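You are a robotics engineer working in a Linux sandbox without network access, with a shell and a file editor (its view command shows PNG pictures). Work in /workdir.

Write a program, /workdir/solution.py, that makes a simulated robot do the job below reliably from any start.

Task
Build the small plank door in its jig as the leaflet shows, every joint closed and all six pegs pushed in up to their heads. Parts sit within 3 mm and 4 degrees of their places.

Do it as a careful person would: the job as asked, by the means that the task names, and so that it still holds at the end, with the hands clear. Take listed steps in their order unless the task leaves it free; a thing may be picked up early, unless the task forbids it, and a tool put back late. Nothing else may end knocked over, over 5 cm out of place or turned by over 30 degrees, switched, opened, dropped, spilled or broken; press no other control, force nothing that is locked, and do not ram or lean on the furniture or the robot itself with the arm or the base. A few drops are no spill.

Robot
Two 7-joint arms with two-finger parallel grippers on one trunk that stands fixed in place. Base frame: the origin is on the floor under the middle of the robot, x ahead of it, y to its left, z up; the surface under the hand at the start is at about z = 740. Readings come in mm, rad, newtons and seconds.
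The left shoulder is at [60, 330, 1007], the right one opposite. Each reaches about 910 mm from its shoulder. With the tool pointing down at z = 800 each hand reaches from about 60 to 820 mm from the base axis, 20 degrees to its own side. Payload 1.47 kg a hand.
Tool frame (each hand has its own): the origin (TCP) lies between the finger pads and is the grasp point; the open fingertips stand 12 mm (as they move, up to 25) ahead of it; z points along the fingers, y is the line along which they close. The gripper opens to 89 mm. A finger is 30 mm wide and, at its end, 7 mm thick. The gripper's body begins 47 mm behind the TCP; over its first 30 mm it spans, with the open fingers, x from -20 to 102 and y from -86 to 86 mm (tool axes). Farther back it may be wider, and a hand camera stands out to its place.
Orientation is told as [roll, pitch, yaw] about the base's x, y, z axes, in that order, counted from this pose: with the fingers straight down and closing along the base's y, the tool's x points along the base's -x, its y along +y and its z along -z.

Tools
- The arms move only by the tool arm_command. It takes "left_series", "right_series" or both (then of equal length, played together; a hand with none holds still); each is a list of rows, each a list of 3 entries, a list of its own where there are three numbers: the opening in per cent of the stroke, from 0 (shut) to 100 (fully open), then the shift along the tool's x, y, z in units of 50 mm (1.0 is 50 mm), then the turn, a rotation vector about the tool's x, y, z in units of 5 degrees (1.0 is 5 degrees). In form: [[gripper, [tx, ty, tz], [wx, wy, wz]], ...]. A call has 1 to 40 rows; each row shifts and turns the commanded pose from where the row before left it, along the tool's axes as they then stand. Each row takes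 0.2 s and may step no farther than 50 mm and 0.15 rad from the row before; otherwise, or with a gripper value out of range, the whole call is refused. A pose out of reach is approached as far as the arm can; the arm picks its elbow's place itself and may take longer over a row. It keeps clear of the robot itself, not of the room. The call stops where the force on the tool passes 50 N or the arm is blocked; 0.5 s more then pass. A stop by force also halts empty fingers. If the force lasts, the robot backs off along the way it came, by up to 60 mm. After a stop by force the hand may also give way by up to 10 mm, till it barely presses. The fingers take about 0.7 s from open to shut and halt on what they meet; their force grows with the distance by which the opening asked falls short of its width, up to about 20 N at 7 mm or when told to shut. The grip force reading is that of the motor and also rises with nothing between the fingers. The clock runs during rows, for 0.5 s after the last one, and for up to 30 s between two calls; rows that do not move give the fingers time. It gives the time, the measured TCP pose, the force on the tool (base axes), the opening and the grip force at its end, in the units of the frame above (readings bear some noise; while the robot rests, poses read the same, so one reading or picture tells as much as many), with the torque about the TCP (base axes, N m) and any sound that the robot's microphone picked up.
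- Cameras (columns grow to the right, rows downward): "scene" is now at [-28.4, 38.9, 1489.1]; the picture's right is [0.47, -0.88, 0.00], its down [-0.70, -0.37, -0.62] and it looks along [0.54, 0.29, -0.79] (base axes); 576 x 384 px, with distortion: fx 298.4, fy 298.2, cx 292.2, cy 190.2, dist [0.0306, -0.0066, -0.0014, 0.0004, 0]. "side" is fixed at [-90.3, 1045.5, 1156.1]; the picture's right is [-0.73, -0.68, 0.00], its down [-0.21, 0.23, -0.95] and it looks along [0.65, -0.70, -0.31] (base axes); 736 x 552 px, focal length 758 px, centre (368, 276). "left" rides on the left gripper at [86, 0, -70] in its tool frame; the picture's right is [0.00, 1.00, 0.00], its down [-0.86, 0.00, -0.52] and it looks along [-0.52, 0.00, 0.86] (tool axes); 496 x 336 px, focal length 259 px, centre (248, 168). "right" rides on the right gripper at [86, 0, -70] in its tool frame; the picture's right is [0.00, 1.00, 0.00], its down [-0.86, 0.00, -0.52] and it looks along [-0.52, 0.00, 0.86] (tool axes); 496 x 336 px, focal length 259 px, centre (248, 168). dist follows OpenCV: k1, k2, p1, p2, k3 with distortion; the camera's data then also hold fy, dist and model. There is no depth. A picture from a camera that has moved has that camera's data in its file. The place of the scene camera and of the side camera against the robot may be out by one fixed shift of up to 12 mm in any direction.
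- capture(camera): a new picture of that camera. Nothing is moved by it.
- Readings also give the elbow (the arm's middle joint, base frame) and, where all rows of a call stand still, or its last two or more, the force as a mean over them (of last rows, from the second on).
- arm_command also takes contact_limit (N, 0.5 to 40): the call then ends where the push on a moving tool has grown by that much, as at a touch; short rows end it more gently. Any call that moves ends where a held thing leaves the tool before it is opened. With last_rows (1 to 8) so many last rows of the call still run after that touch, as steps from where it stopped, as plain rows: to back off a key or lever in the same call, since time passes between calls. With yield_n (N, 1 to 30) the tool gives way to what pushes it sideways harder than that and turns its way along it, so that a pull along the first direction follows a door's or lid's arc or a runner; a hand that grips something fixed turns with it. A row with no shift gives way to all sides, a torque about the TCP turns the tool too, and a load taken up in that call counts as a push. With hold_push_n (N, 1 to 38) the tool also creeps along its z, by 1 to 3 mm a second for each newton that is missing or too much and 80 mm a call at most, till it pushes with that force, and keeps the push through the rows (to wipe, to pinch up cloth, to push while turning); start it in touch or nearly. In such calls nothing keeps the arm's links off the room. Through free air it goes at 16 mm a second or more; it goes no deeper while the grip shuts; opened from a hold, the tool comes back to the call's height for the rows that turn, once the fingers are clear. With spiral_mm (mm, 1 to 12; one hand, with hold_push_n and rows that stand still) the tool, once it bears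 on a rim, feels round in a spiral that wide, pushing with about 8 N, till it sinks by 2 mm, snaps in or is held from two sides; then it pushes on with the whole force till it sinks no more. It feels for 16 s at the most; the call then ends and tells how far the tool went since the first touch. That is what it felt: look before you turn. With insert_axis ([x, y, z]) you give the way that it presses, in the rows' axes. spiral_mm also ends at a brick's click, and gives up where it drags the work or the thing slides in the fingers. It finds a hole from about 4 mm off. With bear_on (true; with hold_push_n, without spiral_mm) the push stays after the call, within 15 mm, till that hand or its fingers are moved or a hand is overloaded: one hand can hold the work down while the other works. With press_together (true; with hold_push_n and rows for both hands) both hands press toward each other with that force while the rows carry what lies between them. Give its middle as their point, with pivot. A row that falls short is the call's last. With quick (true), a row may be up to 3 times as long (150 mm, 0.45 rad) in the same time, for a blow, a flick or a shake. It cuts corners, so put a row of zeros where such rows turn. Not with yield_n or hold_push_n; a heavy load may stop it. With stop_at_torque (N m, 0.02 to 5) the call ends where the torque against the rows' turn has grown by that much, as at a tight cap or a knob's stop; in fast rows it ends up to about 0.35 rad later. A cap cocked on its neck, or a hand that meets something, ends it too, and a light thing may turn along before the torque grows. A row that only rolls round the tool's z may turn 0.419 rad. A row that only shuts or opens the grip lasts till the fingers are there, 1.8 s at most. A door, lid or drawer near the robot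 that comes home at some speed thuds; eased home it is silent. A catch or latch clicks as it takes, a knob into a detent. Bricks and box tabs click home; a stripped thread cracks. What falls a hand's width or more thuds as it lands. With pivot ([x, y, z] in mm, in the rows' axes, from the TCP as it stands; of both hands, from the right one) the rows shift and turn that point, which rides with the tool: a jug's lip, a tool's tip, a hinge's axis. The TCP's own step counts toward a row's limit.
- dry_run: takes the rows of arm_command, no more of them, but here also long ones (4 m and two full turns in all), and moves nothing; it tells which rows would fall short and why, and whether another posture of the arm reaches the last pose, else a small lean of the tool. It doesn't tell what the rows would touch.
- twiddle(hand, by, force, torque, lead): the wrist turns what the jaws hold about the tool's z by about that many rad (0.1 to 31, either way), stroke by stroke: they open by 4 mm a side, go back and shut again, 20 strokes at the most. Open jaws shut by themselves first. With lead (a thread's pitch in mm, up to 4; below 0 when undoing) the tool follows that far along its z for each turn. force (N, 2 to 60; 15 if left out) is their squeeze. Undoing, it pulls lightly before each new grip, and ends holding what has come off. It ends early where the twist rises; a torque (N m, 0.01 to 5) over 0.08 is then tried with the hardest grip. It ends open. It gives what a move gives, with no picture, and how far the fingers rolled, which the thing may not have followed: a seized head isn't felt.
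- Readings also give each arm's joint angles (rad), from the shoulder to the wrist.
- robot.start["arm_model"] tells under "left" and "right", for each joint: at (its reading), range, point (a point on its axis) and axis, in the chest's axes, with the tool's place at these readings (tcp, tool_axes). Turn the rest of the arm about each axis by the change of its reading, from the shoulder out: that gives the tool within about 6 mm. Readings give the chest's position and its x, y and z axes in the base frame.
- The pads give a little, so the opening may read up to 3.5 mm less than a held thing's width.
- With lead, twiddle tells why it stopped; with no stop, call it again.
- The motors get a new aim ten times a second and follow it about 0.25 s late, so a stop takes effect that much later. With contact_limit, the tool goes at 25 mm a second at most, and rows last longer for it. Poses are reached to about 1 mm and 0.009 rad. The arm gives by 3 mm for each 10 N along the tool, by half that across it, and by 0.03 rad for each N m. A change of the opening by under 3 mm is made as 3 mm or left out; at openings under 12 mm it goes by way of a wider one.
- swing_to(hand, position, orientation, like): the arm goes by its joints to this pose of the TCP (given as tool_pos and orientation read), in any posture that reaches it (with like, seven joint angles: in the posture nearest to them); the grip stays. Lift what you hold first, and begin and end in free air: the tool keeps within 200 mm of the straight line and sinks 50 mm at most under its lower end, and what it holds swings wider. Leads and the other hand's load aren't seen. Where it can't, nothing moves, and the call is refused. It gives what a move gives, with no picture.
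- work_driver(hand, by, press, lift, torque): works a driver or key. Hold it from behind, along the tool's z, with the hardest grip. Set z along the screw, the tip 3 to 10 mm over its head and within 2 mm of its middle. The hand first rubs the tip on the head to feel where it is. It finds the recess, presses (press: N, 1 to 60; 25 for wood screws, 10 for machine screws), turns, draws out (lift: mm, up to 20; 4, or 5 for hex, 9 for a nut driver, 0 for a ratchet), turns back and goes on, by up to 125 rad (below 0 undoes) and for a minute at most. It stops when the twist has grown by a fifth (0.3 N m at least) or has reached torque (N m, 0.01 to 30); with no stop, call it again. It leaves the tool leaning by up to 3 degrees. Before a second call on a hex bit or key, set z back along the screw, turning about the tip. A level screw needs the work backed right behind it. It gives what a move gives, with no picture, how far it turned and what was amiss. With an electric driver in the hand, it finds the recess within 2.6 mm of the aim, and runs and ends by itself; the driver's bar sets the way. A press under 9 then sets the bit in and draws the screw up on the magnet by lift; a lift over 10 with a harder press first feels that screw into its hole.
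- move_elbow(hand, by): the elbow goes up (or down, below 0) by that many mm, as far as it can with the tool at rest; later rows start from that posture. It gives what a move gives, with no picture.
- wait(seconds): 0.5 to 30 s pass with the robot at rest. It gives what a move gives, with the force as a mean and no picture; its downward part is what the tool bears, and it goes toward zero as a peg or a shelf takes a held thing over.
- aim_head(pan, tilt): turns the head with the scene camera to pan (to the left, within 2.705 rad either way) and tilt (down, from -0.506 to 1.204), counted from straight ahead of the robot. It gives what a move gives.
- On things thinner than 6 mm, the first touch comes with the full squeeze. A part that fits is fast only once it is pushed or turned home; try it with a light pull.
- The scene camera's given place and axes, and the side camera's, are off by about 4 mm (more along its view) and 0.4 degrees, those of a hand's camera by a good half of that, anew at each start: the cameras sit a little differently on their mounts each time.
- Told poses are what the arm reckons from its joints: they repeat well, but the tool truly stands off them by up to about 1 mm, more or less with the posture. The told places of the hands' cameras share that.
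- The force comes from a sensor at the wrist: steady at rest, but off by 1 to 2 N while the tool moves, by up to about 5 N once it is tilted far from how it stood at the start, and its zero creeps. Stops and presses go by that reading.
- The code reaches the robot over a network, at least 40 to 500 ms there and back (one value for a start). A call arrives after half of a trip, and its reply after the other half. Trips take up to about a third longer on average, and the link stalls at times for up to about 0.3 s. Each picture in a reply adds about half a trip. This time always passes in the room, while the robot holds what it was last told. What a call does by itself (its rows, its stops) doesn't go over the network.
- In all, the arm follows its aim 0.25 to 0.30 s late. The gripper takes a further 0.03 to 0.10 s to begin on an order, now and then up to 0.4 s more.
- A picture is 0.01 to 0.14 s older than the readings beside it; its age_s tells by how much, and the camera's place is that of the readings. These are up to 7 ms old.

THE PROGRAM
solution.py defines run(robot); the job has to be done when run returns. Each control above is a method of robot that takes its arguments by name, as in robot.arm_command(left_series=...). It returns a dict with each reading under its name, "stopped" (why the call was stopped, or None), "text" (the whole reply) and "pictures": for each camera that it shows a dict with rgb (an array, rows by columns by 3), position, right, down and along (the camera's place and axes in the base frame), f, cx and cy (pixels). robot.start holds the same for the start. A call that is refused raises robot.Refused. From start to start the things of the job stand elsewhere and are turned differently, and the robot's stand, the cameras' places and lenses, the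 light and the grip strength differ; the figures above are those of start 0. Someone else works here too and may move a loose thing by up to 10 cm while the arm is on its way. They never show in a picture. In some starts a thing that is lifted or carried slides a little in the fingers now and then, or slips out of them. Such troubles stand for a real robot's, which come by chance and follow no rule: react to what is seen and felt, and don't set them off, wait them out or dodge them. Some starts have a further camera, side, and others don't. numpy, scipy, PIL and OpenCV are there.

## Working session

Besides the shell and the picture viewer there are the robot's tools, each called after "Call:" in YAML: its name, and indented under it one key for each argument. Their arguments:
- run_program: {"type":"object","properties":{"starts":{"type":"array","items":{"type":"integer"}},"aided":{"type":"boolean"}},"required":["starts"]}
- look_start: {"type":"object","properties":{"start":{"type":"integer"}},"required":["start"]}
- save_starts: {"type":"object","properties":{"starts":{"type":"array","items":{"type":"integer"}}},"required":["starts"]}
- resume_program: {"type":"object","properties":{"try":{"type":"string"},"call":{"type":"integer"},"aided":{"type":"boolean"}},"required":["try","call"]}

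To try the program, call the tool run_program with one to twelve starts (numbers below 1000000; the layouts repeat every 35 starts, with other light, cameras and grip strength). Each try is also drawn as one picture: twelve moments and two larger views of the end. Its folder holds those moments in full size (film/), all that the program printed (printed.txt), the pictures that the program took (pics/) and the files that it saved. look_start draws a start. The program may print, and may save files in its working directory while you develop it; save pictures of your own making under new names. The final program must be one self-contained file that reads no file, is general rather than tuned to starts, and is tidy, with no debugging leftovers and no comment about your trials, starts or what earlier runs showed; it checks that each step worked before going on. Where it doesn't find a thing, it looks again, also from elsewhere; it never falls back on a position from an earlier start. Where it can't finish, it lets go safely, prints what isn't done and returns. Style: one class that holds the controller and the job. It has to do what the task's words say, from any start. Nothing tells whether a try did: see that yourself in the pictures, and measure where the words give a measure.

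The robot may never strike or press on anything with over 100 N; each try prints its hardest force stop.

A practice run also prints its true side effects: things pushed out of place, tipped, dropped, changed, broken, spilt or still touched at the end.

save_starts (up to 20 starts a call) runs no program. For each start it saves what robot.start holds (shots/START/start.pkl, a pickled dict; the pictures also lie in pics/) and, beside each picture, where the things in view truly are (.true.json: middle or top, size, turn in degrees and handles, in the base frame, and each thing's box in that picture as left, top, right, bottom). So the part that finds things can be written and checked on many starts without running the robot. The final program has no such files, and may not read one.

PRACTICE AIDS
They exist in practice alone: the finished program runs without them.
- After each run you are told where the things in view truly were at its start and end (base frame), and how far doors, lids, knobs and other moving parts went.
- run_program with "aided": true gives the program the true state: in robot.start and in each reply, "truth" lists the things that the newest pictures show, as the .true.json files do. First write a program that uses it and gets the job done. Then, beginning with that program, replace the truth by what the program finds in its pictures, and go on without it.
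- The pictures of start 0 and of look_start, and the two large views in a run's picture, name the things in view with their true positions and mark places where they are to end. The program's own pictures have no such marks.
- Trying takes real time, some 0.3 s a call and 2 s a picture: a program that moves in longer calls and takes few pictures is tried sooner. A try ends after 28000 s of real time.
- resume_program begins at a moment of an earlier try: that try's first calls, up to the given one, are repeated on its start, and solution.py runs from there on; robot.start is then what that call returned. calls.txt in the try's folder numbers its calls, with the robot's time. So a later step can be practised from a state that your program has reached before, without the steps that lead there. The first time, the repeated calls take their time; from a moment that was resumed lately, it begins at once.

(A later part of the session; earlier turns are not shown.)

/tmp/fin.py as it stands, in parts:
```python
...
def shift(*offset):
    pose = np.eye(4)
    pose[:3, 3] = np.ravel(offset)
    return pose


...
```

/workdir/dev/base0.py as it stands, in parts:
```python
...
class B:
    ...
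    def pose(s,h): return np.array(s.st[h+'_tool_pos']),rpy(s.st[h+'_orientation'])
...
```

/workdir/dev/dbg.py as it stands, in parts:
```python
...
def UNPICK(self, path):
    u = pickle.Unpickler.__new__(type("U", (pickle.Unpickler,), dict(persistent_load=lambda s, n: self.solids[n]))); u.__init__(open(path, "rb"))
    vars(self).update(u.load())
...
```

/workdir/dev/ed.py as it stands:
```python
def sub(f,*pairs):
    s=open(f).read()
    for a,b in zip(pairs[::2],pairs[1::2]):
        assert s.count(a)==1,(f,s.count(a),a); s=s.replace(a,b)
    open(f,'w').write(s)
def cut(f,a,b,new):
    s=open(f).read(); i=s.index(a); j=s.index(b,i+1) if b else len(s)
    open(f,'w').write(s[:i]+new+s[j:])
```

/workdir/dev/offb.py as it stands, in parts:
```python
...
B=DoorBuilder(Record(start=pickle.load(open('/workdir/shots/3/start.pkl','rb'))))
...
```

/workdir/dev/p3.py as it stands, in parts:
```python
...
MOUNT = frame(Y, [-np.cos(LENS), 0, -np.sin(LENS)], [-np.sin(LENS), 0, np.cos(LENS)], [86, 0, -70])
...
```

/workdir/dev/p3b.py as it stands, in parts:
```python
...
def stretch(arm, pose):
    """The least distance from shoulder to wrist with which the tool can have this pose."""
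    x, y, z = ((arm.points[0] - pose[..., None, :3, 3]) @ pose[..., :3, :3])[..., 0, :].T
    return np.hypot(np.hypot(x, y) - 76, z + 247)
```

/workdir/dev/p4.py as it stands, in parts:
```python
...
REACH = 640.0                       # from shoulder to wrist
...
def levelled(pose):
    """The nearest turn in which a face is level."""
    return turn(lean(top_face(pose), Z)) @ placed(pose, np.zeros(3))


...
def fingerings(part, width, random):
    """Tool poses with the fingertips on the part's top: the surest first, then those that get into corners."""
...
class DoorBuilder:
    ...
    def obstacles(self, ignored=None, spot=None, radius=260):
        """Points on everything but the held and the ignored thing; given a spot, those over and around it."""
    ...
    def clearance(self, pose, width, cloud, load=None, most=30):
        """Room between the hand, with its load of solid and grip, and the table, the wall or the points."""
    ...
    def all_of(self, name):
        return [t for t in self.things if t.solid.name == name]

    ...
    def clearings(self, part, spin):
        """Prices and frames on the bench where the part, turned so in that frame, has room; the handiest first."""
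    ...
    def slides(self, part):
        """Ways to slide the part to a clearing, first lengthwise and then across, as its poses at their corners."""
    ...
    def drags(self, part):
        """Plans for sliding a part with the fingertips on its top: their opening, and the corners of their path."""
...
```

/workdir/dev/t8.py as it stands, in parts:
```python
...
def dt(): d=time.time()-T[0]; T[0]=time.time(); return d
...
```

```bash
cd /workdir/dev; sed -n 258,520p p4.py
```

```text
            raise RuntimeError("the arm didn't get up into free air")
        try:
            orientation = Rotation.from_matrix((pose @ DOWN)[:3, :3]).as_euler("xyz")
            self.read(self.robot.swing_to(hand=hand.name, position=list(pose[:3, 3]),
                                          orientation=list(orientation), like=list(angles)))
        except self.robot.Refused:
            LOG("   REFUSED", hand.angles, angles, str(__import__("sys").exc_info()[1]).replace("[", "(").replace("]", ")").join("''"))
            middle = (hand.angles + angles)[None] / 2
            stop = self.hub(placed(arm_frames(hand.arm, middle)[0][0], (hub[:3, 3] + pose[:3, 3]) / 2))
            middle = arm_follow(hand.arm, middle, stop, 10).angles[0]
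            return splits > 0 and self.swing(stop, middle, splits - 1) and self.swing(pose, angles, splits - 1)
        LOG("   swing", angles, hand.angles)
        miss = offset(hand.pose, hand.bias @ pose)
        hand.aim = nudge(hand.pose, miss * (norm(miss) < 3))
        return np.abs(hand.angles - angles).max() < 0.5 and norm(miss * (1, 1, 1, 300, 300, 300)) < 9

    def rise(self):
        """Lifts the hand till it is clear of everything, even if it opens."""
        hand, cloud = self.hand, self.obstacles()
        width = hand.width if self.held else OPEN
        for height in range(0, 300, 15):
            goal = shift(Z * height) @ hand.aim
            if min(self.clearance(goal, w, cloud, self.load()) for w in np.linspace(hand.width, width, 3)) > 12:
                break
        if height:
            self.feel(goal, 15)

    def park(self):
        """Takes the hand up and out to its own side."""
        side = np.sign(self.hand.arm.points[0, 1])
        if not self.travel(tool_pose([280, 520 * side, self.table + 370], Z * 0.9 * side)):
            raise RuntimeError("the arm found no way to its rest")

    def switch_to(self, hand):
        if hand is not self.hand:
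            self.park()
            self.hand = hand

    # ------------------------------------------------------------ looking

    def snap(self):
        picture = self.robot.capture(camera=self.hand.name)["pictures"][self.hand.name]
        KEEP(self, picture)
        return make_view(picture, self.hand)

    def look(self, target, slant, height, yaw=None):
        """Views the target from the given height, slanting from straight down as near as the arm allows."""
        hand, cloud = self.hand, self.obstacles()
        sight = unit(hand.mount[:3, :3] @ (0, -0.18, 1))
        outward = unit((target - hand.arm.points[0]) * (X + Y))
        yaw = tool_angles(hand.aim)[2] if yaw is None else yaw
        choices = product(np.arange(-0.8, 1.7, 0.1), np.linspace(-3, 3, 13), (1, 1.4))
        attempts = 12
        for extra, spin, scale in sorted(choices, key=lambda c: abs(c[0]) + 0.12 * abs(c[1]) + c[2]):
            direction = unit(np.array([*slant, -1]) + extra * outward)
            pose = tool_pose((0, 0, 0), Z * (yaw + spin))
            pose = turn(lean(pose[:3, :3] @ sight, direction)) @ pose
            pose = shift(target + scale * height * direction / direction[2] - (pose @ hand.mount)[:3, 3]) @ pose
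            if attempts and 230 < stretch(hand.arm, pose) < REACH - 30 and pose[2, 2] < -0.5 and pose[0, 3] > 190 and (
                    self.clearance(pose, OPEN, cloud) > 25):
                attempts -= 1
                if self.travel(pose, width=OPEN):
                    return [self.snap()]
        return []

    def sweep(self, rows, columns):
        """Views of a grid of spots on the bench, each from another side than its neighbours."""
        views = []
        for i, x in enumerate(rows):
            for j, y in enumerate(columns[::(-1) ** i]):
                slant = (0.1 * i + 0.22 * (-1) ** j, 0.25 * (-1) ** i)
                views += self.look(np.array([x, y, self.table]), slant, 410, (-0.9, -1.8, -3.1, -3.6)[i % 4])
        return views

    def circle(self, spot, height):
        """Views of a spot on the bench and of what lies around it, from all sides."""
        ring = [turn(Z * angle)[:2, 0] for angle in (np.arange(7) + self.random.random()) * 0.9]
        return [view for r in ring for view in self.look(np.r_[spot[:2] + 40 * r, self.table], -0.3 * r, height)]

    def discover(self, names, views, hints=()):
        """Adds things of these kinds as far as the views show them; gives the kinds still missing."""
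        lines, missing = space_lines(views, self.table - 8, self.table + 180), []
        for name in names:
            solid = self.solids[name]
            if name == "peg":
                fit = find_peg(solid, views, self.things, self.table)
            elif name == "leaflet" and self.things:
                behind = (lines - self.things[0].pose[:3, 3] > (60, -300, -99)).all((1, 2))
                fit = find(solid, lines[behind], views, self.things, self.table)
            else:
                fit = find(solid, lines, views, self.things, self.table)
            score, pose = max(fit, best_fit(solid, hints, views, self.things, 3 * FINE), key=lambda f: f[0])
            LOG("  find", name, "%.2f %.2f" % (fit[0], score), None if pose is None else pose[:3, 3])
            if score > (0.2 if solid.fixed else 0.5):
                self.add(name, pose @ FLIPS[3] if solid.fixed and pose[0, 0] < 0 else pose)
            else:
                missing.append(name)
        return missing

    def add(self, name, pose):
        self.things.append(Record(solid=self.solids[name], pose=pose, place=None, tries=0, evidence=0))

    def all_of(self, name):
        return [t for t in self.things if t.solid.name == name]

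    def loose(self):
        return [t for t in self.things if not t.solid.fixed and not t.place]

    def survey(self):
        """Finds the fixtures and the parts, and calibrates the hand on them."""
        hand, views, fixtures = self.hand, [], ["jig", "stand", "peg block", "peg block"]
        for x, y in ((0, 0), (-70, -90)):
            views += self.sweep(x + np.arange(370, 900, 160), y + np.arange(-60, 800, 210))
            for names in (fixtures, [*fixtures, "full rack", "leaflet", *FRAME]):
                self.things = []
                missing = self.discover(names, views)
                calibrate(hand, views, [t for t in self.things if t.solid.wooden])
            LOG("missing", missing, "mount", offset(MOUNT, hand.mount) * (1, 1, 1, 1e3, 1e3, 1e3), hand.arm.zeros * 1e3)
            if set(missing) <= set(FRAME) and support(self.things[0], views, self.things) > 0.5:
                break
        if set(missing) & {"jig", "peg block", "full rack"}:
            raise RuntimeError("not found: " + ", ".join(missing))
        SAVE(self, "things.pkl")
        self.unpack()
        self.lost = [Record(name=name, pose=self.jig.pose, searches=1) for name in missing]

    def unpack(self):
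        """Takes the jig as the base of the door, and notes the boards in their rack and the pegs in their blocks."""
        self.jig = self.all_of("jig")[0]
        self.jig.pose = shift(self.jig.pose[:3, 3]) @ turn(Z * heading(self.jig.pose[:, 0]))
        self.table, self.steps = self.jig.pose[2, 3], self.leaflet()
        for rack in self.all_of("full rack"):
            rack.solid = self.solids["rack"]
            for slot in BOARD_SLOTS:
                self.add("board", rack.pose @ shift(slot))
        for holder, slot in product(self.all_of("peg block"), PEG_SLOTS):
            self.add("peg", holder.pose @ shift(slot))

    def track(self, thing, views, spread, doubts=FLIPS[:1], least=20, scatter=1):
        """Brings the thing's pose up to date; tells whether it is there, if the views show enough of that place."""
        others = [t for t in self.things if t is not thing]
        seen = sum(len(visible_edges(view, thing, others)) for view in views)
        if seen < least:
            LOG("  track", thing.solid.name, "unseen", seen)
            return True
        full = seen / (seen + 10)
        fits = [best_fit(thing.solid, [thing.pose @ d], views, others, spread, (6, 4, 2.5, 1.5)) for d in doubts]
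        if max(f[0] for f in fits) < 0.6 * full:
            wide = spread * scatter
            starts = [nudge(thing.pose, step) for step in self.random.normal(size=(24, 6)) * wide]
            score, pose = best_fit(thing.solid, starts, views, others, wide, (12, 8, 4, 2.5, 1.5), thing.pose)
            fits.append((score - 0.07, pose))
        score, pose = max(fits, key=lambda f: f[0])
        enough = full * (0.5 if len(views) > 1 else 0.35 if thing is self.held else 0.45)
        LOG("  track" if score > enough else "  FAILTRACK", thing.solid.name, seen, np.array([f[0] for f in fits]), pose[:3, 3], offset(thing.pose, pose) * (1, 1, 1, 57, 57, 57))
        if score > enough:
            thing.pose = pose
        return score > enough

    def confirm(self, part):
        """Makes sure that the part under the hand is still there."""
        if not self.track(part, [self.snap()], FINE * (0.5 if part.solid.name == "peg" else 1)):
            raise RuntimeError(f"the {part.solid.name} isn't where it was")

    def forget(self, thing):
        self.things = [t for t in self.things if t is not thing]
        self.lost.append(Record(name=thing.solid.name, pose=thing.pose, searches=0))

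    def check_groove(self, part, views):
        """Turns an end rail's pose round if the evidence so far has its groove on the other side."""
        if part.solid.name == "end rail":
            part.evidence = 0.7 * part.evidence + groove_contrast(part, views, self.things)
        if part.evidence < 0:
            LOG("  groove flipped")
            part.pose, part.evidence = part.pose @ FLIPS[1], -part.evidence
            self.track(part, views, 3 * FINE)

    def examine(self, part):
        """Looks closely at a loose part from both of its sides, and at its neighbours."""
        size, spot, length = part.solid.high.max(), part.pose[:3, 3], part.pose[:3, np.argmax(part.solid.high)]
        side = unit(np.cross(Z, length) + 0.05 * part.pose[:3, 1])[:2] * (0.85 if "rail" in part.solid.name else 0.5)
        ahead = 0.45 * length[:2] * (part.solid.name == "peg")
        views = [view for s in SIDES for view in self.look(spot, ahead + s * side, 130 + 0.7 * size)]
        for thing in self.loose():
            if norm(apply(thing.pose, thing.solid.cloud) - spot, axis=1).min() < 20 + 1.2 * size:
                stored = depth_among(self.all_of("peg block"), thing.pose[:3, 3]) > 0
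                spread = IN_HOLE if stored else spread_of(thing.solid)
                if not self.track(thing, views, spread, thing.solid.doubts, 20 if thing is part else 180):
                    self.forget(thing)
        if not any(t is part for t in self.things):
            raise RuntimeError(f"the {part.solid.name} isn't where it was")
        if part.solid.name == "board" and part.pose[2, 3] < self.table + 6.2:
            part.pose = resting(part.solid, shift(*part.pose[:2, 3], self.table), levelled(part.pose))
        self.check_groove(part, views)

    def search(self, places):
        """Looks for what is lost, near where it was and all over the bench; again if the places wait for it."""
        waiting = {place.kind for place in places} - {t.solid.name for t in self.loose()}
        for entry in list(self.lost):
            hints = [entry.pose] + [self.goal(p) @ flip for p in places if p.kind == entry.name for flip in p.flips]
            for _ in range(2 if entry.name in waiting | {"stile"} else 2 - entry.searches):
                x, y = self.jig.pose[:2, 3] + self.random.uniform(-30, 30, 2)
                if entry.searches % 2:
                    views = self.sweep(x + np.arange(-200, 200, 130), y + np.arange(-340, 600, 180))
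                else:
                    views = self.circle(entry.pose[:3, 3], 280 + 0.5 * self.solids[entry.name].high.max())
                entry.searches += 1
                if not self.discover([entry.name], views, hints):
                    self.lost = [other for other in self.lost if other is not entry]
                    break

    # ------------------------------------------------------------ planning

    def leaflet(self):
        """The places in the door, step by step."""
        def place(kind, origin, flips, gates, anchors=(), axis=-Z, force=12, **more):
            return make_place(self.jig.pose @ shift(origin), [FLIPS[f] for f in flips], gates, kind, anchors,
                              self.jig.pose[:3, :3] @ axis, force=force, **more)

        lower = place("stile", (0, 0, 50), (0, 3), (24,), probes=np.r_[PROBES[:9] / 2, PROBES[1:9]])
        rails = [place("end rail" if y else "middle rail", (0, y, 130), flips, (39,), [(lower, (0, y, 20))])
                 for y, flips in zip(JOINTS, ((0, 2), (0, 1, 2, 3), (1, 3)))]
        boards = [[place("board", (0, 85 * s, z), (0, 1, 2, 3), (262 - z, 223 - z),
                         [(rails[1], (0, 20 * s, 60)), (rails[1 + s], (0, -15 * s, 60))], slide=min(195 - z, 80))
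                   for s in SIDES] for z in (96, 162)]
        upper = place("stile", (0, 0, 210), (1, 2), (39,), [(rail, (0, 0, 99)) for rail in rails])
        rows = (lower, 50, -3, dict(slide=12)), (upper, 210, 3, dict(force=8, give=15, price=5))
        pegs = [place("peg", (-3, y, z + up), (0,), (30,), [(stile, (-11, y, up))], X, **more)
                for stile, z, up, more in rows for y in JOINTS]
        return [[lower], rails, *boards, [upper], pegs]

    def goal(self, place):
        """The place's pose, corrected by where the parts that make it up really stand."""
        anchors = [(other, point) for other, point in place.anchors if other.part]
        if not anchors:
            return place.pose
        wanted = np.array([apply(other.pose, point) for other, point in anchors])
        errors = np.array([apply(other.part.pose @ other.flip, point) for other, point in anchors]) - wanted
        arms = wanted - wanted.mean(0)
        twist = np.cross(arms, errors)[:, 2].sum() / (np.square(arms).sum() + 1)
        return shift(errors.mean(0)) @ place.pose @ turn(Z * twist)

    def misfit(self, part, place):
        """How far the part's corners stand beside the place and short of it, and which way round it is."""
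        corners, goal, fits = block(*zip(part.solid.low, part.solid.high)), self.goal(place), []
        for flip in place.flips:
            errors = apply(goal @ flip, corners) - apply(pick_pose(part), corners)
            fits.append((norm(np.cross(errors, place.axis), axis=1).max(), (errors @ place.axis).max(), flip))
        return min(fits, key=lambda fit: fit[0])

    def feasible(self, poses, width):
        """Which of the poses, all turned alike, are within the arm's length and keep the hand off the table."""
        lowest = poses[:, 2, 3] - poses[0, 2, 3] - hand_extent(poses[0], width, -Z)
        return (lowest > self.table + 1.5) & (stretch(self.hand.arm, poses) < REACH)

    def options(self, part, places):
        """Every hold on the part that is in reach both where it lies and at one of the places, best first."""
        pose, families, rows = pick_pose(part), [], [np.empty((0, 3))]
        ends = [(place, flip, self.goal(place) @ flip) for place in places for flip in place.flips]
        for grip in part.solid.grips:
            holds = np.tile(grip.tool, (len(grip.origins), 1, 1))
            holds[:, :3, 3] = grip.origins
            picks = pose @ holds
```

```bash
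cd /workdir/dev; sed -n 520,772p p4.py
```

```text
            picks = pose @ holds
            if not len(picks) or picks[0, 2, 2] > -0.2:
                continue
            usable, takes = self.feasible(picks, grip.width), {}
            for place, flip, goal in ends:
                homes = goal @ holds
                if homes[0, 2, 2] > 0.05 or homes[0, :3, 2] @ place.axis < -0.05:
                    continue
                cameras, length = homes @ MOUNT, np.abs(place.axis @ goal[:3, :3]) @ part.solid.high
                sights = unit(goal[:3, 3] + place.axis * length - cameras[:, :3, 3])
                blindness = np.maximum(0.85 - sights @ cameras[0, :3, 2], 0) + abs(np.arccos(sights @ place.axis) - 0.5)
                watched = bool(place.anchors) and place.kind != "board"
                costs = (grip.faults + picks[0, 2, 2] + homes[0, 2, 2] + place.price + 2 * blindness * watched
                         + self.random.uniform(0, max(part.tries - 1, 0)))
                entries = shift(-place.axis * (place.depth + 6)) @ homes
                index = np.flatnonzero(usable & self.feasible(homes, grip.width) & self.feasible(entries, grip.width))
                rows.append(np.c_[costs[index], np.full(len(index), len(families)), index])
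                families.append(Record(place=place, flip=flip, goal=goal, holds=holds, takes=takes,
                                       width=grip.width, tries=0))
        rows = np.vstack(rows)
        for cost, f, i in rows[rows[:, 0].argsort()]:
            family = families[int(f)]
            hold = family.holds[int(i)]
            take = family.takes.setdefault(i, Record(pose=pose @ hold, hold=hold, width=family.width, room=None))
            if family.tries < 1 and take.room != 0:
                yield Record(part=part, take=take, place=family.place, flip=family.flip, home=family.goal @ hold,
                             cost=cost, family=family, short=None, ease=None)

    def check_take(self, take, solid, cloud):
        """Finds the opening for this hold, and the room that the hand has on its way down to it."""
        take.room, take.back = 0, unit(Z - take.pose[2, 1] * take.pose[:3, 1])
        if hand_room(take.hold, take.width + 5, solid.cloud, 3) > 2:
            own = apply(take.pose @ inverse(take.hold), solid.cloud)
            for gap in (7, 3.5):
                room = self.clearance(take.pose, take.width + 2 * gap, cloud, most=gap)
                if room > max(take.room + 0.5, 0.8) and all(
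                        hand_room(shift(up * take.back) @ take.pose, take.width + 2 * gap, points, 1) > 0.8
                        for up in (12, 26, 42, 60) for points in (own, cloud)):
                    take.room, take.opening = room, take.width + 2 * gap
                if take.room > 3:
                    break

    def check_home(self, plan, cloud):
        """Finds how far short of the place the hand has to let go; gives the room it has till there."""
        place = plan.place

        def room(level):
            return min(self.clearance(shift(-level * place.axis) @ plan.home, width, cloud, most=5)
                       for width in (plan.take.width, plan.take.opening))

        levels, enough = np.arange(0, place.slide + 1, 4), 4 if place.kind == "board" else 1
        plan.short = levels[bisect_left(levels[:-1], enough, key=room)]
        if room(plan.short) < enough:
            return 0
        return min(room(level) for level in np.arange(plan.short, place.depth + 30, 25))

    def approach(self, home, place):
        """Where the hand stops on its way to a place."""
        entry = shift(-place.axis * (place.depth + 6)) @ home
        return self.lifted(entry, 24) if place.axis[2] < -0.5 else shift(-24 * place.axis) @ entry

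    def check_path(self, plan):
        """Finds the whole path of a plan; gives the ease with which the arm can follow it."""
        take, place, cloud, best = plan.take, plan.place, self.obstacles(plan.part), 0
        plan.above, plan.steps = shift(60 * take.back) @ take.pose, self.way_out(plan.part)
        plan.out = [shift(step) @ take.pose for step in plan.steps]
        before, load = self.approach(plan.home, place), (plan.part.solid, inverse(take.hold))
        for long_way in (False, True):
            if best < 0.5 and (carry := self.route(plan.out[1], before, take.width, cloud, load, long_way)):
                path = [*between(plan.above, take.pose), *between(take.pose, plan.out[0]), *between(*plan.out), *carry,
                        *between(before, shift(-place.axis * plan.short) @ plan.home)]
                for ease, _ in self.postures(plan.above, path, take.opening, cloud)[1][:1]:
                    if ease * (1 - 0.3 * long_way) > best:
                        best, plan.path = ease * (1 - 0.3 * long_way), path
        return best

    def plan(self, part, places, most_effort=40):
        """The best way for the active hand to take the part to one of the places, if there is any."""
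        options = self.options(part, places if self.way_out(part) else [])
        near_part = self.obstacles(part, part.pose[:3, 3], 200 + part.solid.high.max())
        near_place = {id(place): self.obstacles(part, place.pose[:3, 3], 300) for place in places}
        queue, effort = [(plan.cost, id(plan), plan) for plan in islice(options, 1)], 0
        while queue:
            plan = heappop(queue)[2]
            if plan.ease:
                return plan
            if effort > most_effort:
                continue
            if plan.short is None:
                for fresh in islice(options, 1):
                    heappush(queue, (fresh.cost, id(fresh), fresh))
                if plan.take.room is None:
                    self.check_take(plan.take, part.solid, near_part)
                room = plan.take.room and self.check_home(plan, near_place[id(plan.place)])
                extra = room >= 1 and (3 / min(room, 4) + 3 / min(plan.take.room, 4) - 1.49
                                       + 3 * plan.short / (plan.place.slide + 4))
                effort += 0.002
            elif plan.family.tries < 1:
                plan.ease = self.check_path(plan)
                plan.family.tries += 1 if plan.ease else 0.5
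                extra = plan.ease and 0.01 + 2 * (1 + part.tries) * (1 - plan.ease) ** 3 + 3 * (plan.ease < 0.1)
                effort += 1
            else:
                continue
            if extra:
                plan.cost += extra
                heappush(queue, (plan.cost - 0.3 - 0.3 * bool(plan.ease), id(plan), plan))
        return None

    def way_out(self, part):
        """Shifts, one after another, that take the part clear of its neighbours; none if something lies on it."""
        others = [t for t in self.things if t is not part and t.solid.wooden]
        skin = apply(part.pose, part.solid.inner)
        length = part.pose[:3, np.argmax(part.solid.high)]
        for first in (0 * Z, -38 * length, 38 * length):
            if first[2] >= min(self.table - 5 - skin[:, 2].min(), 0) and all(
                    (depth_among(others, skin + first + Z * up) > 0).mean() < 0.015 for up in (2, 8, 20, 40, 60)):
                return [first, first + Z * next(up for up in range(75, 999, 25)
                                                if depth_among(others, skin + first + Z * up).max() < -12)]
        return None

    def blockers(self, place):
        """The loose parts that lie in the way to a place."""
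        way = np.vstack([apply(shift(-place.axis * level) @ place.pose, self.solids[place.kind].cloud)
                         for level in np.arange(0, place.depth + 40, 15)])
        return [t for t in self.loose() if depth_among([t], way).max() > -3]

    def spots(self, part, flips):
        """Free places where the part can be put down, to be taken anew; the cheapest leave it ready for the door."""
        solid, others, spots = part.solid, [t for t in self.things if t is not part], []

        if solid.name == "board":
            for rack, (x, y, _), on_end in product(self.all_of("rack"), BOARD_SLOTS, (0, 1)):
                pose = resting(solid, rack.pose @ shift(x, y, 8), turn(X * np.pi / 2 * on_end))
                if all(norm((t.pose - pose)[:3, 3] * (1, 0.2, 0.2 + (t is part))) > 20 for t in self.loose()):
                    spots.append(make_place(pose, FLIPS, (16,), price=x / 40 + 8 * on_end - 16))
        if solid.name == "stile":
            bases = self.all_of("stand") + self.all_of("peg block")
            for base, yaw, roll in product(bases, (0, -0.7, 0.7), (-0.3, 0.3)):
                pose = resting(solid, base.pose @ shift(Z * base.solid.high[2]) @ turn(Z * yaw), turn(Y * roll))
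                if base.solid.name == "stand" or not yaw:
                    spots.append(make_place(pose, flips, price=10))
        flat = turn(Y * np.pi / 2 * (solid.name not in ("stile", "peg")))
        for price, base in self.clearings(part, flat)[:30:3]:
            spots.append(make_place(resting(solid, base, flat), flips, price=price))
            if solid.name == "stile":
                spots.append(make_place(resting(solid, base, turn(Y * 0.6)), FLIPS, price=price + 18))
            if "rail" in solid.name:
                spots.append(make_place(resting(solid, base, turn(X * np.pi / 2) @ flat), FLIPS, price=price + 4))
        return [s for s in spots if overlap(Record(solid=solid, pose=s.pose), others) < 0.01]

    def clearings(self, part, spin):
        """Prices and frames on the bench where the part, turned so in that frame, has room; the handiest first."""
        solid, cloud, found = part.solid, self.obstacles(part)[::4] * (X + Y) + Z * self.table, []
        grid = self.jig.pose @ shift(*self.random.uniform(-50, 0, 2), 0)
        for x, y, yaw in product(range(-140, 170, 50), range(-310, 560, 50), np.radians(np.arange(-90, 91, 30))):
            base = shift(apply(grid, (x, y, 0))) @ turn(Z * yaw)
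            room = -depth_in(solid, apply(inverse(base @ spin), cloud)).max()
            if room > 20 and (apply(base @ spin, solid.cloud)[:, :2] - self.jig.pose[:2, 3] > CORNER).all():
                length = (base @ spin)[:3, np.argmax(solid.high)]
                price = 40 / min(room, 60) + 2 * (x > 0 and abs(y) < 250)
                for hand, weight in ((self.hands[0], "rail" in solid.name), (self.hand, 0)):
                    out = (base[:3, 3] - hand.arm.points[0]) * (X + Y)
                    far = np.clip(norm(out) / 30 - 22, 0, 2)
                    price += abs(norm(out) - 500) / 200 + far + (weight + far) * (1 - abs(unit(out) @ length))
                found.append((price, base))
        return sorted(found, key=lambda f: f[0])

    def leads_on(self, hand, part, pose, places):
        """Whether the hand could take the part from that pose to one of the places; true if none are given."""
        before, part.pose, self.hand = (part.pose, self.hand), pose, hand
        possible = not places or self.plan(part, places, 12)
        part.pose, self.hand = before
        return bool(possible)

    def bars_way(self, plan, places):
        """Whether the part, once in its place, would keep a rail behind the jig from going to one of the others."""
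        part, jig = plan.part, self.jig.pose
        rails = [t for t in self.loose() if t is not part and "rail" in t.solid.name and t.pose[0, 3] > jig[0, 3]]
        rest = [place for place in places if place is not plan.place]
        before, part.pose = part.pose, plan.place.pose
        open_ways = all(self.leads_on(self.hand, t, t.pose, [p for p in rest if p.kind == t.solid.name]) for t in rails)
        part.pose = before
        if not open_ways: LOG("BARS", part.solid.name)
        return not open_ways

    def detour(self, part, places):
        """The best plan for the active hand to put the part down where it can go on to one of the places."""
        stile = part.solid.name == "stile"
        spots = self.spots(part, places[0].flips if places and stile else FLIPS)
        for _ in range(8):
            plan = self.plan(part, [s for s in spots if s.gates], 20)
            plan = plan or self.plan(part, [s for s in spots if not s.gates], 20)
            if not plan or stile or self.leads_on(self.hands[0], part, plan.place.pose @ plan.flip, places):
                return plan
            plan.place.flips = [f for f in plan.place.flips if f is not plan.flip and part.solid.name == "end rail"]
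        return None

    def slides(self, part):
        """Ways to slide the part to a clearing, first lengthwise and then across, as its poses at their corners."""
        flat = levelled(part.pose)
        length, cloud = flat[:3, np.argmax(part.solid.high)] * (X + Y), self.obstacles(part)
        tree, rim = cKDTree(cloud[cloud[:, 2] < part.pose[2, 3] + 20, :2]), part.solid.edges[::3, :3]

        def room(pose):
            return np.minimum(tree.query(apply(pose, rim)[:, :2], distance_upper_bound=9)[0] / 9, 1).mean()

        def widens(a, b):
            step = offset(a, b)
            rooms = [room(nudge(a, step * share)) for share in np.linspace(0, 1, 6 + int(norm(step) / 15))]
            return (np.maximum.accumulate(rooms) - rooms).max() < 0.06

        halts = [halt for run in range(-240, 241, 40) if widens(part.pose, halt := shift(run * length) @ part.pose)]
        ways, used = [], set()
        for price, base in self.clearings(part, flat):
            end = resting(part.solid, base, flat)
            for halt in halts:
                run, across = norm((halt - part.pose)[:2, 3]), norm((end - halt)[:2, 3])
                if across < 200 and norm((end - part.pose)[:2, 3]) > 25:
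                    ways.append((price + abs(heading(base[:, 0])) / 3 + (run + across) / 200, halt, end))
        for _, halt, end in sorted(ways, key=lambda way: way[0])[:1500]:
            if id(end) not in used and widens(halt, end):
                used.add(id(end))
                yield part.pose, halt, end

    def drags(self, part):
        """Plans for sliding a part with the fingertips on its top: their opening, and the corners of their path."""
        cloud, width = self.obstacles(part), np.clip(part.solid.high.max() - 45, 0, 50)

        def free(pose, room=2):
            return stretch(self.hand.arm, pose) < REACH - 10 and self.clearance(pose, width, cloud, most=room) >= room

        tools = list(islice((tool for tool in fingerings(part, width, self.random)
                             if free(tool, 3) and all(free(shift(Z * up) @ tool, 5.2) for up in (50, 100))), 12))
        for corners in islice(self.slides(part), 16 * bool(tools)):
            for tool in tools:
                stops = [shift(0, 0, 50) @ tool] + [pose @ inverse(part.pose) @ tool for pose in corners]
                path = [p for a, b in zip(stops, [*stops[1:], shift(0, 0, 50) @ stops[-1]]) for p in between(a, b)]
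                if all(map(free, path)) and self.postures(stops[0], path, width, cloud)[1]:
                    yield Record(part=part, width=width, stops=stops, path=path, end=corners[-1])
                    break

    def plan_drag(self, part, places):
        """The best plan to slide the part to where it can be taken to one of the places, or at least be taken."""
        plans = list(islice(self.drags(part), 6))
        sequels = (self.hands[0], places), (self.hand, plans and self.spots(part, FLIPS))
        useful = (p for (hand, goals), p in product(sequels, plans) if self.leads_on(hand, part, p.end, goals))
        return next(useful, None)

    # ------------------------------------------------------------ handling

    def take(self, plan):
        """Picks the part up as planned."""
```

```bash
cd /workdir/dev; diff p4_025.py p4.py; cat t47.py; cat r5.py; cat t8.py; cat final.py; cat build.sh
```

```text
5c5
< CORNER = (-235, -410, -20)          # the near right corner of the work area, from the jig
---
> CORNER = (-235, -410)               # the near right corner of the work area, from the jig
40a41,55
> def fingerings(part, width, random):
>     """Tool poses with the fingertips on the part's top: the surest first, then those that get into corners."""
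>     down, skin = -top_face(part.pose), apply(part.pose, part.solid.skin[:, :3])
>     face, length = skin[skin @ down < (skin @ down).min() + 1], part.pose[:3, np.argmax(part.solid.high)]
>     square = tool_pose((0, 0, 0), lean(-Z, down) + Z * (heading(length) - np.pi / 2) * (width > 0))
>     corners = [face[(face @ square[:3, :2] @ signs).argmax()] for signs in product(SIDES, SIDES)]
>     spots = [face.mean(0)] + [0.35 * face.mean(0) + 0.65 * corner for corner in corners]
>     spins = np.radians((0, 180, 90, -90, 45, -45, 135, -135))[:2 if width > 25 else 8]
>     for spot, spin, tilt in product(spots, spins, (0, 0.3, -0.3, 0.6, -0.6, 0.85, -0.85)):
>         yield touching(square @ turn(Z * spin) @ turn(Y * tilt), width, down, spot)
>     with_one_tip = random.uniform((-np.pi, 0.7, -11), (np.pi, 1.05, 11), (100, 3))
>     for spot, (spin, tilt, aside), side in product(spots, with_one_tip, SIDES):
>         yield touching(square @ turn(Z * spin) @ turn(X * tilt * side), width, down, spot) @ shift(aside, 0, 0)
> 
> 
663c678
<             if room > 20 and (apply(base @ spin, solid.cloud) - self.jig.pose[:3, 3] > CORNER).all():
---
>             if room > 20 and (apply(base @ spin, solid.cloud)[:, :2] - self.jig.pose[:2, 3] > CORNER).all():
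732,743c747,753
<         length, cloud = part.pose[:3, np.argmax(part.solid.high)], self.obstacles(part)
<         down, skin = -top_face(part.pose), apply(part.pose, part.solid.skin[:, :3])
<         top, width = skin[skin @ down < (skin @ down).min() + 1].mean(0), np.clip(part.solid.high.max() - 45, 0, 50)
<         square = tool_pose(top, lean(-Z, down) + Z * (heading(length) - np.pi / 2))
< 
<         def free(pose):
<             return stretch(self.hand.arm, pose) < REACH - 10 and self.clearance(pose, width, cloud) > 4
< 
<         tools = [touching(square @ turn(Z * spin) @ turn(Y * tilt), width, down, top)
<                  for spin in np.radians((0, 180, 90, -90, 45, -45, 135, -135))[:2 if width > 25 else 8]
<                  for tilt in (0, 0.3, -0.3, 0.6, -0.6, 0.85, -0.85)]
<         tools = [tool for tool in tools if free(tool) and free(shift(0, 0, 50) @ tool)][:10]
---
>         cloud, width = self.obstacles(part), np.clip(part.solid.high.max() - 45, 0, 50)
> 
>         def free(pose, room=2):
>             return stretch(self.hand.arm, pose) < REACH - 10 and self.clearance(pose, width, cloud, most=room) >= room
> 
>         tools = list(islice((tool for tool in fingerings(part, width, self.random)
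>                              if free(tool, 3) and all(free(shift(Z * up) @ tool, 5.2) for up in (50, 100))), 12))
937a948
>         down = (-top_face(part.pose) @ hand.aim[:3, :3]).tolist()
939c950
<             self.follow([hand.aim] * 3 + between(hand.aim, stop, step=9), hold_push_n=4)
---
>             self.follow([hand.aim] * 3 + between(hand.aim, stop, step=9), hold_push_n=4, insert_axis=down)
967c978
<         """The loose parts for these places: far rails before the door bars the way, and a stile the right way up."""
---
>         """The loose parts for these places: far ones before the door bars the way, and a stile the right way up."""
971c982
<         return sorted(parts, key=lambda t: (t.tries // 3, t.pose[0, 3] * (-1 if "rail" in t.solid.name else 1)))
---
>         return sorted(parts, key=lambda t: (t.tries // 3, t.pose[0, 3] * (1 if t.solid.name == "board" else -1)))
from t8 import *
UNPICK(B,sys.argv[1]); B.hands[1].mount=MOUNT.copy(); play(); print()


def run(robot):
    B = DoorBuilder(PROXY(robot))
    try:
        B.proceed(); rng = np.random.default_rng(int(os.getcwd().split("start")[-1]))
        door = lambda n: [Record(solid=B.solids[p.kind], pose=p.pose @ p.flips[0], place=True, tries=0, evidence=0, virtual=1) for p in sum(B.steps[:n], [])]
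        for name in ("peg", "peg", "board"):
            B.things = [t for t in B.things if not hasattr(t, "virtual")]
            part = min([t for t in B.all_of(name) if not t.tries and t.pose[2, 3] > 763], key=lambda t: t.pose[0, 3])
            for _ in range(30):
                if name == "peg":
                    pose = resting(part.solid, B.jig.pose @ shift(rng.uniform(-33, -29), rng.choice([-150, -25, 25, 150]), 14) @ turn(Z * (rng.choice([-1.57, 1.57]) + rng.normal() * 0.1)), turn(Y * 0.05))
                else:
                    pose = resting(part.solid, B.jig.pose @ shift(rng.choice([-75, 75]), rng.uniform(-200, 50), 0) @ turn(Z * rng.normal() * 0.3), turn(Y * 0.6 * rng.choice([-1, 1])))
                if overlap(Record(solid=part.solid, pose=pose), B.things) == 0 and (plan := B.plan(part, [make_place(pose, FLIPS[:1] if name == "peg" else FLIPS)])): break
            else: LOG("NOPLACE"); continue
            try: B.examine(part); B.carry(plan)
            except RuntimeError as e: LOG("SETUP", e); B.recover()
            B.travel(B.hub(B.hand.aim))
            if name == "board": B.forget(part)
            B.things += door(-1 if name == "peg" else 3); places = B.steps[-1][1:2] if name == "peg" else B.steps[3]
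            for n in range(5):
                CHECKPOINT(B)
                try:
                    B.switch_to(B.hands[0])
                    if B.lost:
                        for e in B.lost: e.searches = 0
                        B.search(places)
                        if B.lost: continue
                        part = B.all_of(name)[-1]
                    B.examine(part)
                    if plan := B.plan(part, places):
                        LOG("PLAN", DESC(plan)); B.take(plan); B.check_grip(); LOG("GOT", name, n); B.put_back(); part.place = True; break
                    if not B.set_aside(part, places): LOG("STUCK", part.pose[:3, 3])
                except RuntimeError as e: LOG("SETBACK", e); B.recover()
            else: LOG("GAVE UP", name)
            B.lost = []
    except BaseException:
        open("log.txt", "a").write(traceback.format_exc())
from offb import *
def LOG(*a): pass
T=[time.time()]
def dt(): d=time.time()-T[0]; T[0]=time.time(); return d
def carry(p):
    short=p.place.kind and p.part.solid.name in('peg','stile')
    print(('%s%.2f/%d(%.0fs)'%(p.part.solid.name[0],p.ease,p.short,dt())) if short else '\n  '+('' if p.place.kind else 'ASIDE '+B.hand.name+' ')+' '.join(DESC(p).split())+' (%.0fs)'%dt(),end=' ',flush=True)
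    p.part.pose=p.place.pose@p.flip; p.part.tries+=1; p.place.f=p.flip
def drag(p):
    part=p.part
    print('\n  DRAG',B.hand.name,part.solid.name,[s[:2,3].round() for s in p.stops[1:]],np.degrees(tool_angles(p.stops[0])).round(),np.degrees(tool_angles(p.stops[-1])).round(),'(%.0fs)'%dt(),end=' ',flush=True); part.pose=p.end; part.tries+=1
def secure(part,place): part.place,place.part,place.flip=place,part,place.f
def switch(h): B.hand=h
B.carry,B.drag,B.secure,B.switch_to=carry,drag,secure,switch; B.examine=B.search=lambda x:None; B.hands[1].mount=MOUNT.copy()
def play(last=None):
    for n in range(24):
        B.hand=B.hands[0]
        if not (places:=B.open_places()) or places[0].kind==last: break
        try: B.advance(places)
        except RuntimeError as e: print('\n  FAIL',e,'(%.0fs)'%dt(),[t.pose[:3,3] for t in B.candidates(places)]); break
if __name__=='__main__':
  for s in sys.argv[1:]:
    setup(sorted(glob.glob(f'../runs/*_start{s.rstrip("r")}/things.pkl'))[-1]); print('\n==',s,B.jig.pose[:2,3].round(),end=' ')
    play('board' if s[-1]=='r' else None)
import re
src=''.join(open(f'/workdir/dev/{f}.py').read() for f in ('p1','p3','p3b','p2','p2b','p4'))
lines=[l for l in src.split('\n') if not re.search(r'\b(LOG|KEEP|SAVE|FORCE|CHECKPOINT|RESUME)\(',l)]
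src='\n'.join(lines).rstrip()+'\n\n\ndef run(robot):\n    DoorBuilder(robot).build()\n'
src=re.sub(r'\n{4,}','\n\n\n',src)
compile(src,'solution.py','exec')
import sys
open(sys.argv[1] if len(sys.argv)>1 else '/workdir/solution.py','w').write(src)
print(len(src.split('\n')),'lines; longest',max(map(len,src.split('\n'))))
cd /workdir/dev; cat p1.py p3.py p3b.py p2.py p2b.py dbg.py p4.py ${1:-r2.py} > ../solution.py; python3 -c "import sys; sys.path.insert(0,'..'); import solution"
```

```bash
cd /workdir/dev; echo '{"limit":4200,"text":1}' > conf.json; python3 - <<'E'
from ed import sub
sub('p4.py','hold_push_n=4, insert_axis=down','hold_push_n=6, insert_axis=down')
E
sh build.sh; cat offb.py; (OMP_NUM_THREADS=1 timeout 330 python3 t8.py 33r 68r 56r 73r 89r 36r 40r 43r 10r 46r 15r 17r 18r > /tmp/a.txt 2>&1 &  OMP_NUM_THREADS=1 timeout 330 python3 t8.py 9r 14r 20r 26r 27r 39r 35r 48r 58r 22r 31r 42r 112r > /tmp/b.txt 2>&1; wait); grep -hE '==|FAIL|DRAG|ASIDE|Error' /tmp/a.txt /tmp/b.txt | cut -c1-170; ls ../runs/027_*/state_*.pkl | head -40
```

```text
from off import *
for f in ('dbg','p4'): exec(compile(open(f'/workdir/dev/{f}.py').read(),f'/workdir/dev/{f}.py','exec'))
def LOG(*a): print(*a)
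import off; off.LOG=LOG
B=DoorBuilder(Record(start=pickle.load(open('/workdir/shots/3/start.pkl','rb'))))
def setup(f):
    B.things=things_of(pickle.load(open(f,'rb')),B.solids); B.hand=B.hands[0]
    for t in B.things:
        t.tries=t.evidence=0
        if t.solid.fixed and t.pose[0,0]<0: t.pose=t.pose@FLIPS[3]
    B.unpack()
def desc(p): return 'None' if p is None else DESC(p)
== 33r [572. 289.] s1.00/0(0s) BARS end rail
  ASIDE left end rail at [661. 206. 752.] -> [410. 808. 751.] cost 0.5 ease 0.73 w 40/47 pick [ 0. -1. -85.] home [ 0. -0. 60.] short 0 grip [10. 17. 18.] n36 (4s) BARS e
  DRAG left end rail [array([582., 547.]), array([582., 547.]), array([515., 692.])] [ -26.  -22. -152.] [  1. -51. -89.] (5s) 
== 68r [573. 289.] s1.00/0(0s) BARS end rail
  ASIDE left end rail at [662. 206. 750.] -> [406. 786. 750.] cost 0.5 ease 1.00 w 40/47 pick [ 0. -1. -85.] home [ -0. 0. -120.] short 0 grip [-10. -17. 18.] n32 (5s) BA
  DRAG left end rail [array([586., 548.]), array([586., 548.]), array([538., 701.])] [-31.  -7.  17.] [ 14. -48. 106.] (5s) 
== 56r [622. 240.] s1.00/0(0s) PLAN none end rail [753.43 582.51 751.02]
  DRAG left end rail [array([760., 584.]), array([760., 584.]), array([596., 698.])] [   4.  -18. -167.] [  16.   -5. -107.] (3s) 
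== 73r [721. 240.] s1.00/0(0s) 
== 89r [672. 239.] s1.00/0(0s) 
== 36r [622. 289.] s0.70/0(0s) 
== 40r [572. 340.] s1.00/0(0s) 
== 43r [521. 239.] s0.56/0(0s) 
== 10r [622. 240.] s1.00/0(0s) 
== 46r [622. 241.] s1.00/0(0s) 
== 15r [623. 240.] s1.00/0(0s) 
== 17r [622. 241.] s1.00/0(0s) 
== 18r [572. 290.] 
  ASIDE left end rail at [541. 567. 797.] -> [480. 783. 751.] cost 0.7 ease 0.70 w 40/54 pick [ 0. -0. 100.] home [ 0. -0. 0.] short 0 grip [ 0. 0. 18.] n51 (2s) s1.00/0(
== 9r [622. 290.] s1.00/0(0s) 
== 14r [671. 241.] s0.70/0(1s) PLAN none middle rail [788.57 647.11 751.78]
  DRAG left middle rail [array([788., 647.]), array([760., 676.]), array([608., 733.])] [  24.  -25. -136.] [  24.  -25. -136.] (5s) 
== 20r [672. 240.] s0.70/0(1s) 
== 26r [522. 241.] s1.00/0(0s) 
== 27r [622. 291.] s1.00/0(0s) 
== 39r [672. 341.] s1.00/0(0s) BARS middle rail
  ASIDE left middle rail at [808. 444. 776.] -> [551. 424. 751.] cost 0.1 ease 1.00 w 50/64 pick [ -14. -19. -160.] home [ -0. -0. -90.] short 0 grip [ 0. 0. 17.] n26 (13
== 35r [522. 340.] s1.00/0(0s) BARS middle rail
  ASIDE left middle rail at [676. 634. 751.] -> [398. 775. 751.] cost 0.3 ease 1.00 w 50/64 pick [ -0. -0. -130.] home [ 0. -0. -180.] short 0 grip [-10. 0. 17.] n21 (15s
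== 48r [622. 240.] 
  ASIDE left end rail at [548. 414. 762.] -> [459. 758. 751.] cost 0.1 ease 1.00 w 40/54 pick [ -6. -9. 145.] home [-0. 0. 60.] short 0 grip [ 0. 0. 18.] n25 (1s) s0.70/0
== 58r [672. 290.] 
  ASIDE left end rail at [595. 278. 761.] -> [575. 236. 751.] cost 0.7 ease 1.00 w 40/54 pick [ -5. -9. 152.] home [ 0. 0. -90.] short 0 grip [ 0. 0. 18.] n30 (1s) s0.70/
== 22r [622. 240.] 
  ASIDE left end rail at [683. 405. 768.] -> [454. 732. 750.] cost 0.0 ease 0.87 w 40/54 pick [ -0. 15. 178.] home [-0. 0. 60.] short 0 grip [ 0. 0. 18.] n30 (1s) s1.00/0
== 31r [521. 240.] 
  ASIDE left end rail at [466. 89. 769.] -> [407. 720. 751.] cost -0.5 ease 0.80 w 40/54 pick [ 0. -15. 171.] home [ 0. -0. 30.] short 0 grip [ 0. 0. 18.] n33 (2s) s1.00/
== 42r [623. 240.] 
  ASIDE left end rail at [611. 371. 796.] -> [490. 670. 759.] cost 4.5 ease 0.54 w 22/36 pick [ 9. -37. 121.] home [ -0. -10. -0.] short 0 grip [16. 0. 12.] n48 (2s) s0.7
== 112r [622. 240.] 
  ASIDE left end rail at [610. 371. 796.] -> [524. 688. 760.] cost 4.6 ease 1.00 w 22/36 pick [ 9. -37. 121.] home [ -0. 10. 180.] short 0 grip [-16. 0. 12.] n27 (1s) s1.
../runs/027_start131/state_100.pkl
../runs/027_start131/state_106.pkl
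../runs/027_start131/state_112.pkl
../runs/027_start131/state_118.pkl
../runs/027_start131/state_125.pkl
../runs/027_start131/state_165.pkl
../runs/027_start131/state_171.pkl
../runs/027_start131/state_179.pkl
../runs/027_start131/state_185.pkl
../runs/027_start131/state_191.pkl
../runs/027_start131/state_226.pkl
../runs/027_start131/state_271.pkl
../runs/027_start131/state_313.pkl
../runs/027_start131/state_332.pkl
../runs/027_start134/state_103.pkl
../runs/027_start134/state_110.pkl
../runs/027_start134/state_116.pkl
../runs/027_start134/state_122.pkl
../runs/027_start134/state_128.pkl
../runs/027_start134/state_164.pkl
../runs/027_start134/state_170.pkl
../runs/027_start134/state_176.pkl
../runs/027_start134/state_182.pkl
../runs/027_start134/state_188.pkl
../runs/027_start134/state_223.pkl
../runs/027_start134/state_256.pkl
../runs/027_start134/state_285.pkl
../runs/027_start137/state_104.pkl
../runs/027_start137/state_110.pkl
../runs/027_start137/state_116.pkl
../runs/027_start137/state_122.pkl
../runs/027_start137/state_162.pkl
../runs/027_start137/state_168.pkl
../runs/027_start137/state_174.pkl
../runs/027_start137/state_180.pkl
../runs/027_start137/state_186.pkl
../runs/027_start137/state_224.pkl
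../runs/027_start137/state_251.pkl
../runs/027_start137/state_259.pkl
../runs/027_start137/state_96.pkl
```

```bash
cd /workdir/dev; cat > t51.py <<'E'
from t8 import *
for f in sys.argv[1:]:
    UNPICK(B,f); B.hands[1].mount=MOUNT.copy()
    part=min(B.all_of('peg'),key=lambda t:abs(t.pose[0,3]-B.jig.pose[0,3]+31)+abs(t.pose[2,3]-B.table-19))
    print(f,(part.pose[:3,3]-B.jig.pose[:3,3]).round(),B.jig.pose[:2,3].round())
    for h in B.hands:
        B.hand=h
        cloud=B.obstacles(part)
        free=lambda pose,room=2: stretch(h.arm,pose)<REACH-10 and B.clearance(pose,0,cloud,most=room)>=room
        tools=list(islice((t for t in fingerings(part,0,B.random) if free(t,3) and all(free(shift(Z*up)@t,5.2) for up in (50,100))),12))
        sl=list(islice(B.slides(part),16)); dr=list(islice(B.drags(part),6))
        print(' ',h.name,'tools',len(tools),'clear',len(B.clearings(part,levelled(part.pose))),'slides',len(sl),[(s[2][:2,3]-B.jig.pose[:2,3]).round() for s in sl[:4]],'drags',len(dr),'%.0fs'%dt(),flush=True)
E
timeout 200 python3 t51.py ../runs/027_start131/state_106.pkl ../runs/027_start131/state_171.pkl ../runs/027_start134/state_110.pkl ../runs/027_start137/state_168.pkl
```

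```text
../runs/027_start131/state_106.pkl [-32. -26.  18.] [522. 240.]
  left tools 0 clear 157 slides 0 [] drags 0 10s
  right tools 0 clear 146 slides 0 [] drags 0 5s
../runs/027_start131/state_171.pkl [-30. 151.  20.] [522. 240.]
  left tools 12 clear 131 slides 0 [] drags 0 6s
  right tools 0 clear 123 slides 0 [] drags 0 2s
../runs/027_start134/state_110.pkl [ -31. -150.   18.] [572. 290.]
  left tools 10 clear 181 slides 0 [] drags 0 8s
  right tools 5 clear 140 slides 0 [] drags 0 4s
../runs/027_start137/state_168.pkl [-33. 150.  19.] [622. 240.]
  left tools 12 clear 246 slides 0 [] drags 0 4s
  right tools 0 clear 168 slides 0 [] drags 0 1s
```

```bash
cd /workdir/dev; sed -i 's/^    part=min/    B.things=[t for t in B.things if t.solid.fixed or t.place or t.solid.name=="peg"]; print([(t.solid.name,(t.pose[:2,3]-B.jig.pose[:2,3]).round()) for t in B.things if t.solid.fixed])\n    part=min/' t51.py; timeout 200 python3 t51.py ../runs/027_start131/state_171.pkl ../runs/027_start134/state_110.pkl ../runs/027_start137/state_168.pkl
```

```text
[('jig', array([0., 0.])), ('stand', array([  0., 300.])), ('peg block', array([-144., -320.])), ('peg block', array([-144.,  300.])), ('rack', array([   0., -320.])), ('leaflet', array([189., 125.]))]
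../runs/027_start131/state_171.pkl [-30. 151.  20.] [522. 240.]
  left tools 12 clear 367 slides 16 [array([-109.,  179.]), array([-108.,  129.]), array([-108.,  129.]), array([-108.,   79.])] drags 6 4s
  right tools 12 clear 431 slides 16 [array([-138.,   -9.]), array([-138.,   -9.]), array([-138.,   -9.]), array([-138.,   -9.])] drags 4 3s
[('jig', array([0., 0.])), ('stand', array([ -0., 300.])), ('peg block', array([-144., -320.])), ('peg block', array([-144.,  301.])), ('rack', array([  -0., -320.])), ('leaflet', array([158.,  98.]))]
../runs/027_start134/state_110.pkl [ -31. -150.   18.] [572. 290.]
  left tools 12 clear 402 slides 16 [array([-130., -167.]), array([ -80., -217.]), array([ -80., -167.]), array([-130., -167.])] drags 6 3s
  right tools 12 clear 382 slides 16 [array([-122., -162.]), array([-122., -162.]), array([-172., -162.]), array([-122., -112.])] drags 6 3s
[('jig', array([0., 0.])), ('stand', array([  0., 300.])), ('peg block', array([-144., -320.])), ('peg block', array([-144.,  300.])), ('rack', array([  -0., -320.])), ('leaflet', array([210., 104.]))]
../runs/027_start137/state_168.pkl [-33. 150.  19.] [622. 240.]
  left tools 12 clear 481 slides 16 [array([-92., 154.]), array([-93., 104.]), array([-93.,  54.]), array([-142.,  154.])] drags 6 3s
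  right tools 0 clear 401 slides 16 [array([-135.,   16.]), array([-135.,   66.]), array([-135.,  116.]), array([-135.,   16.])] drags 0 1s
```

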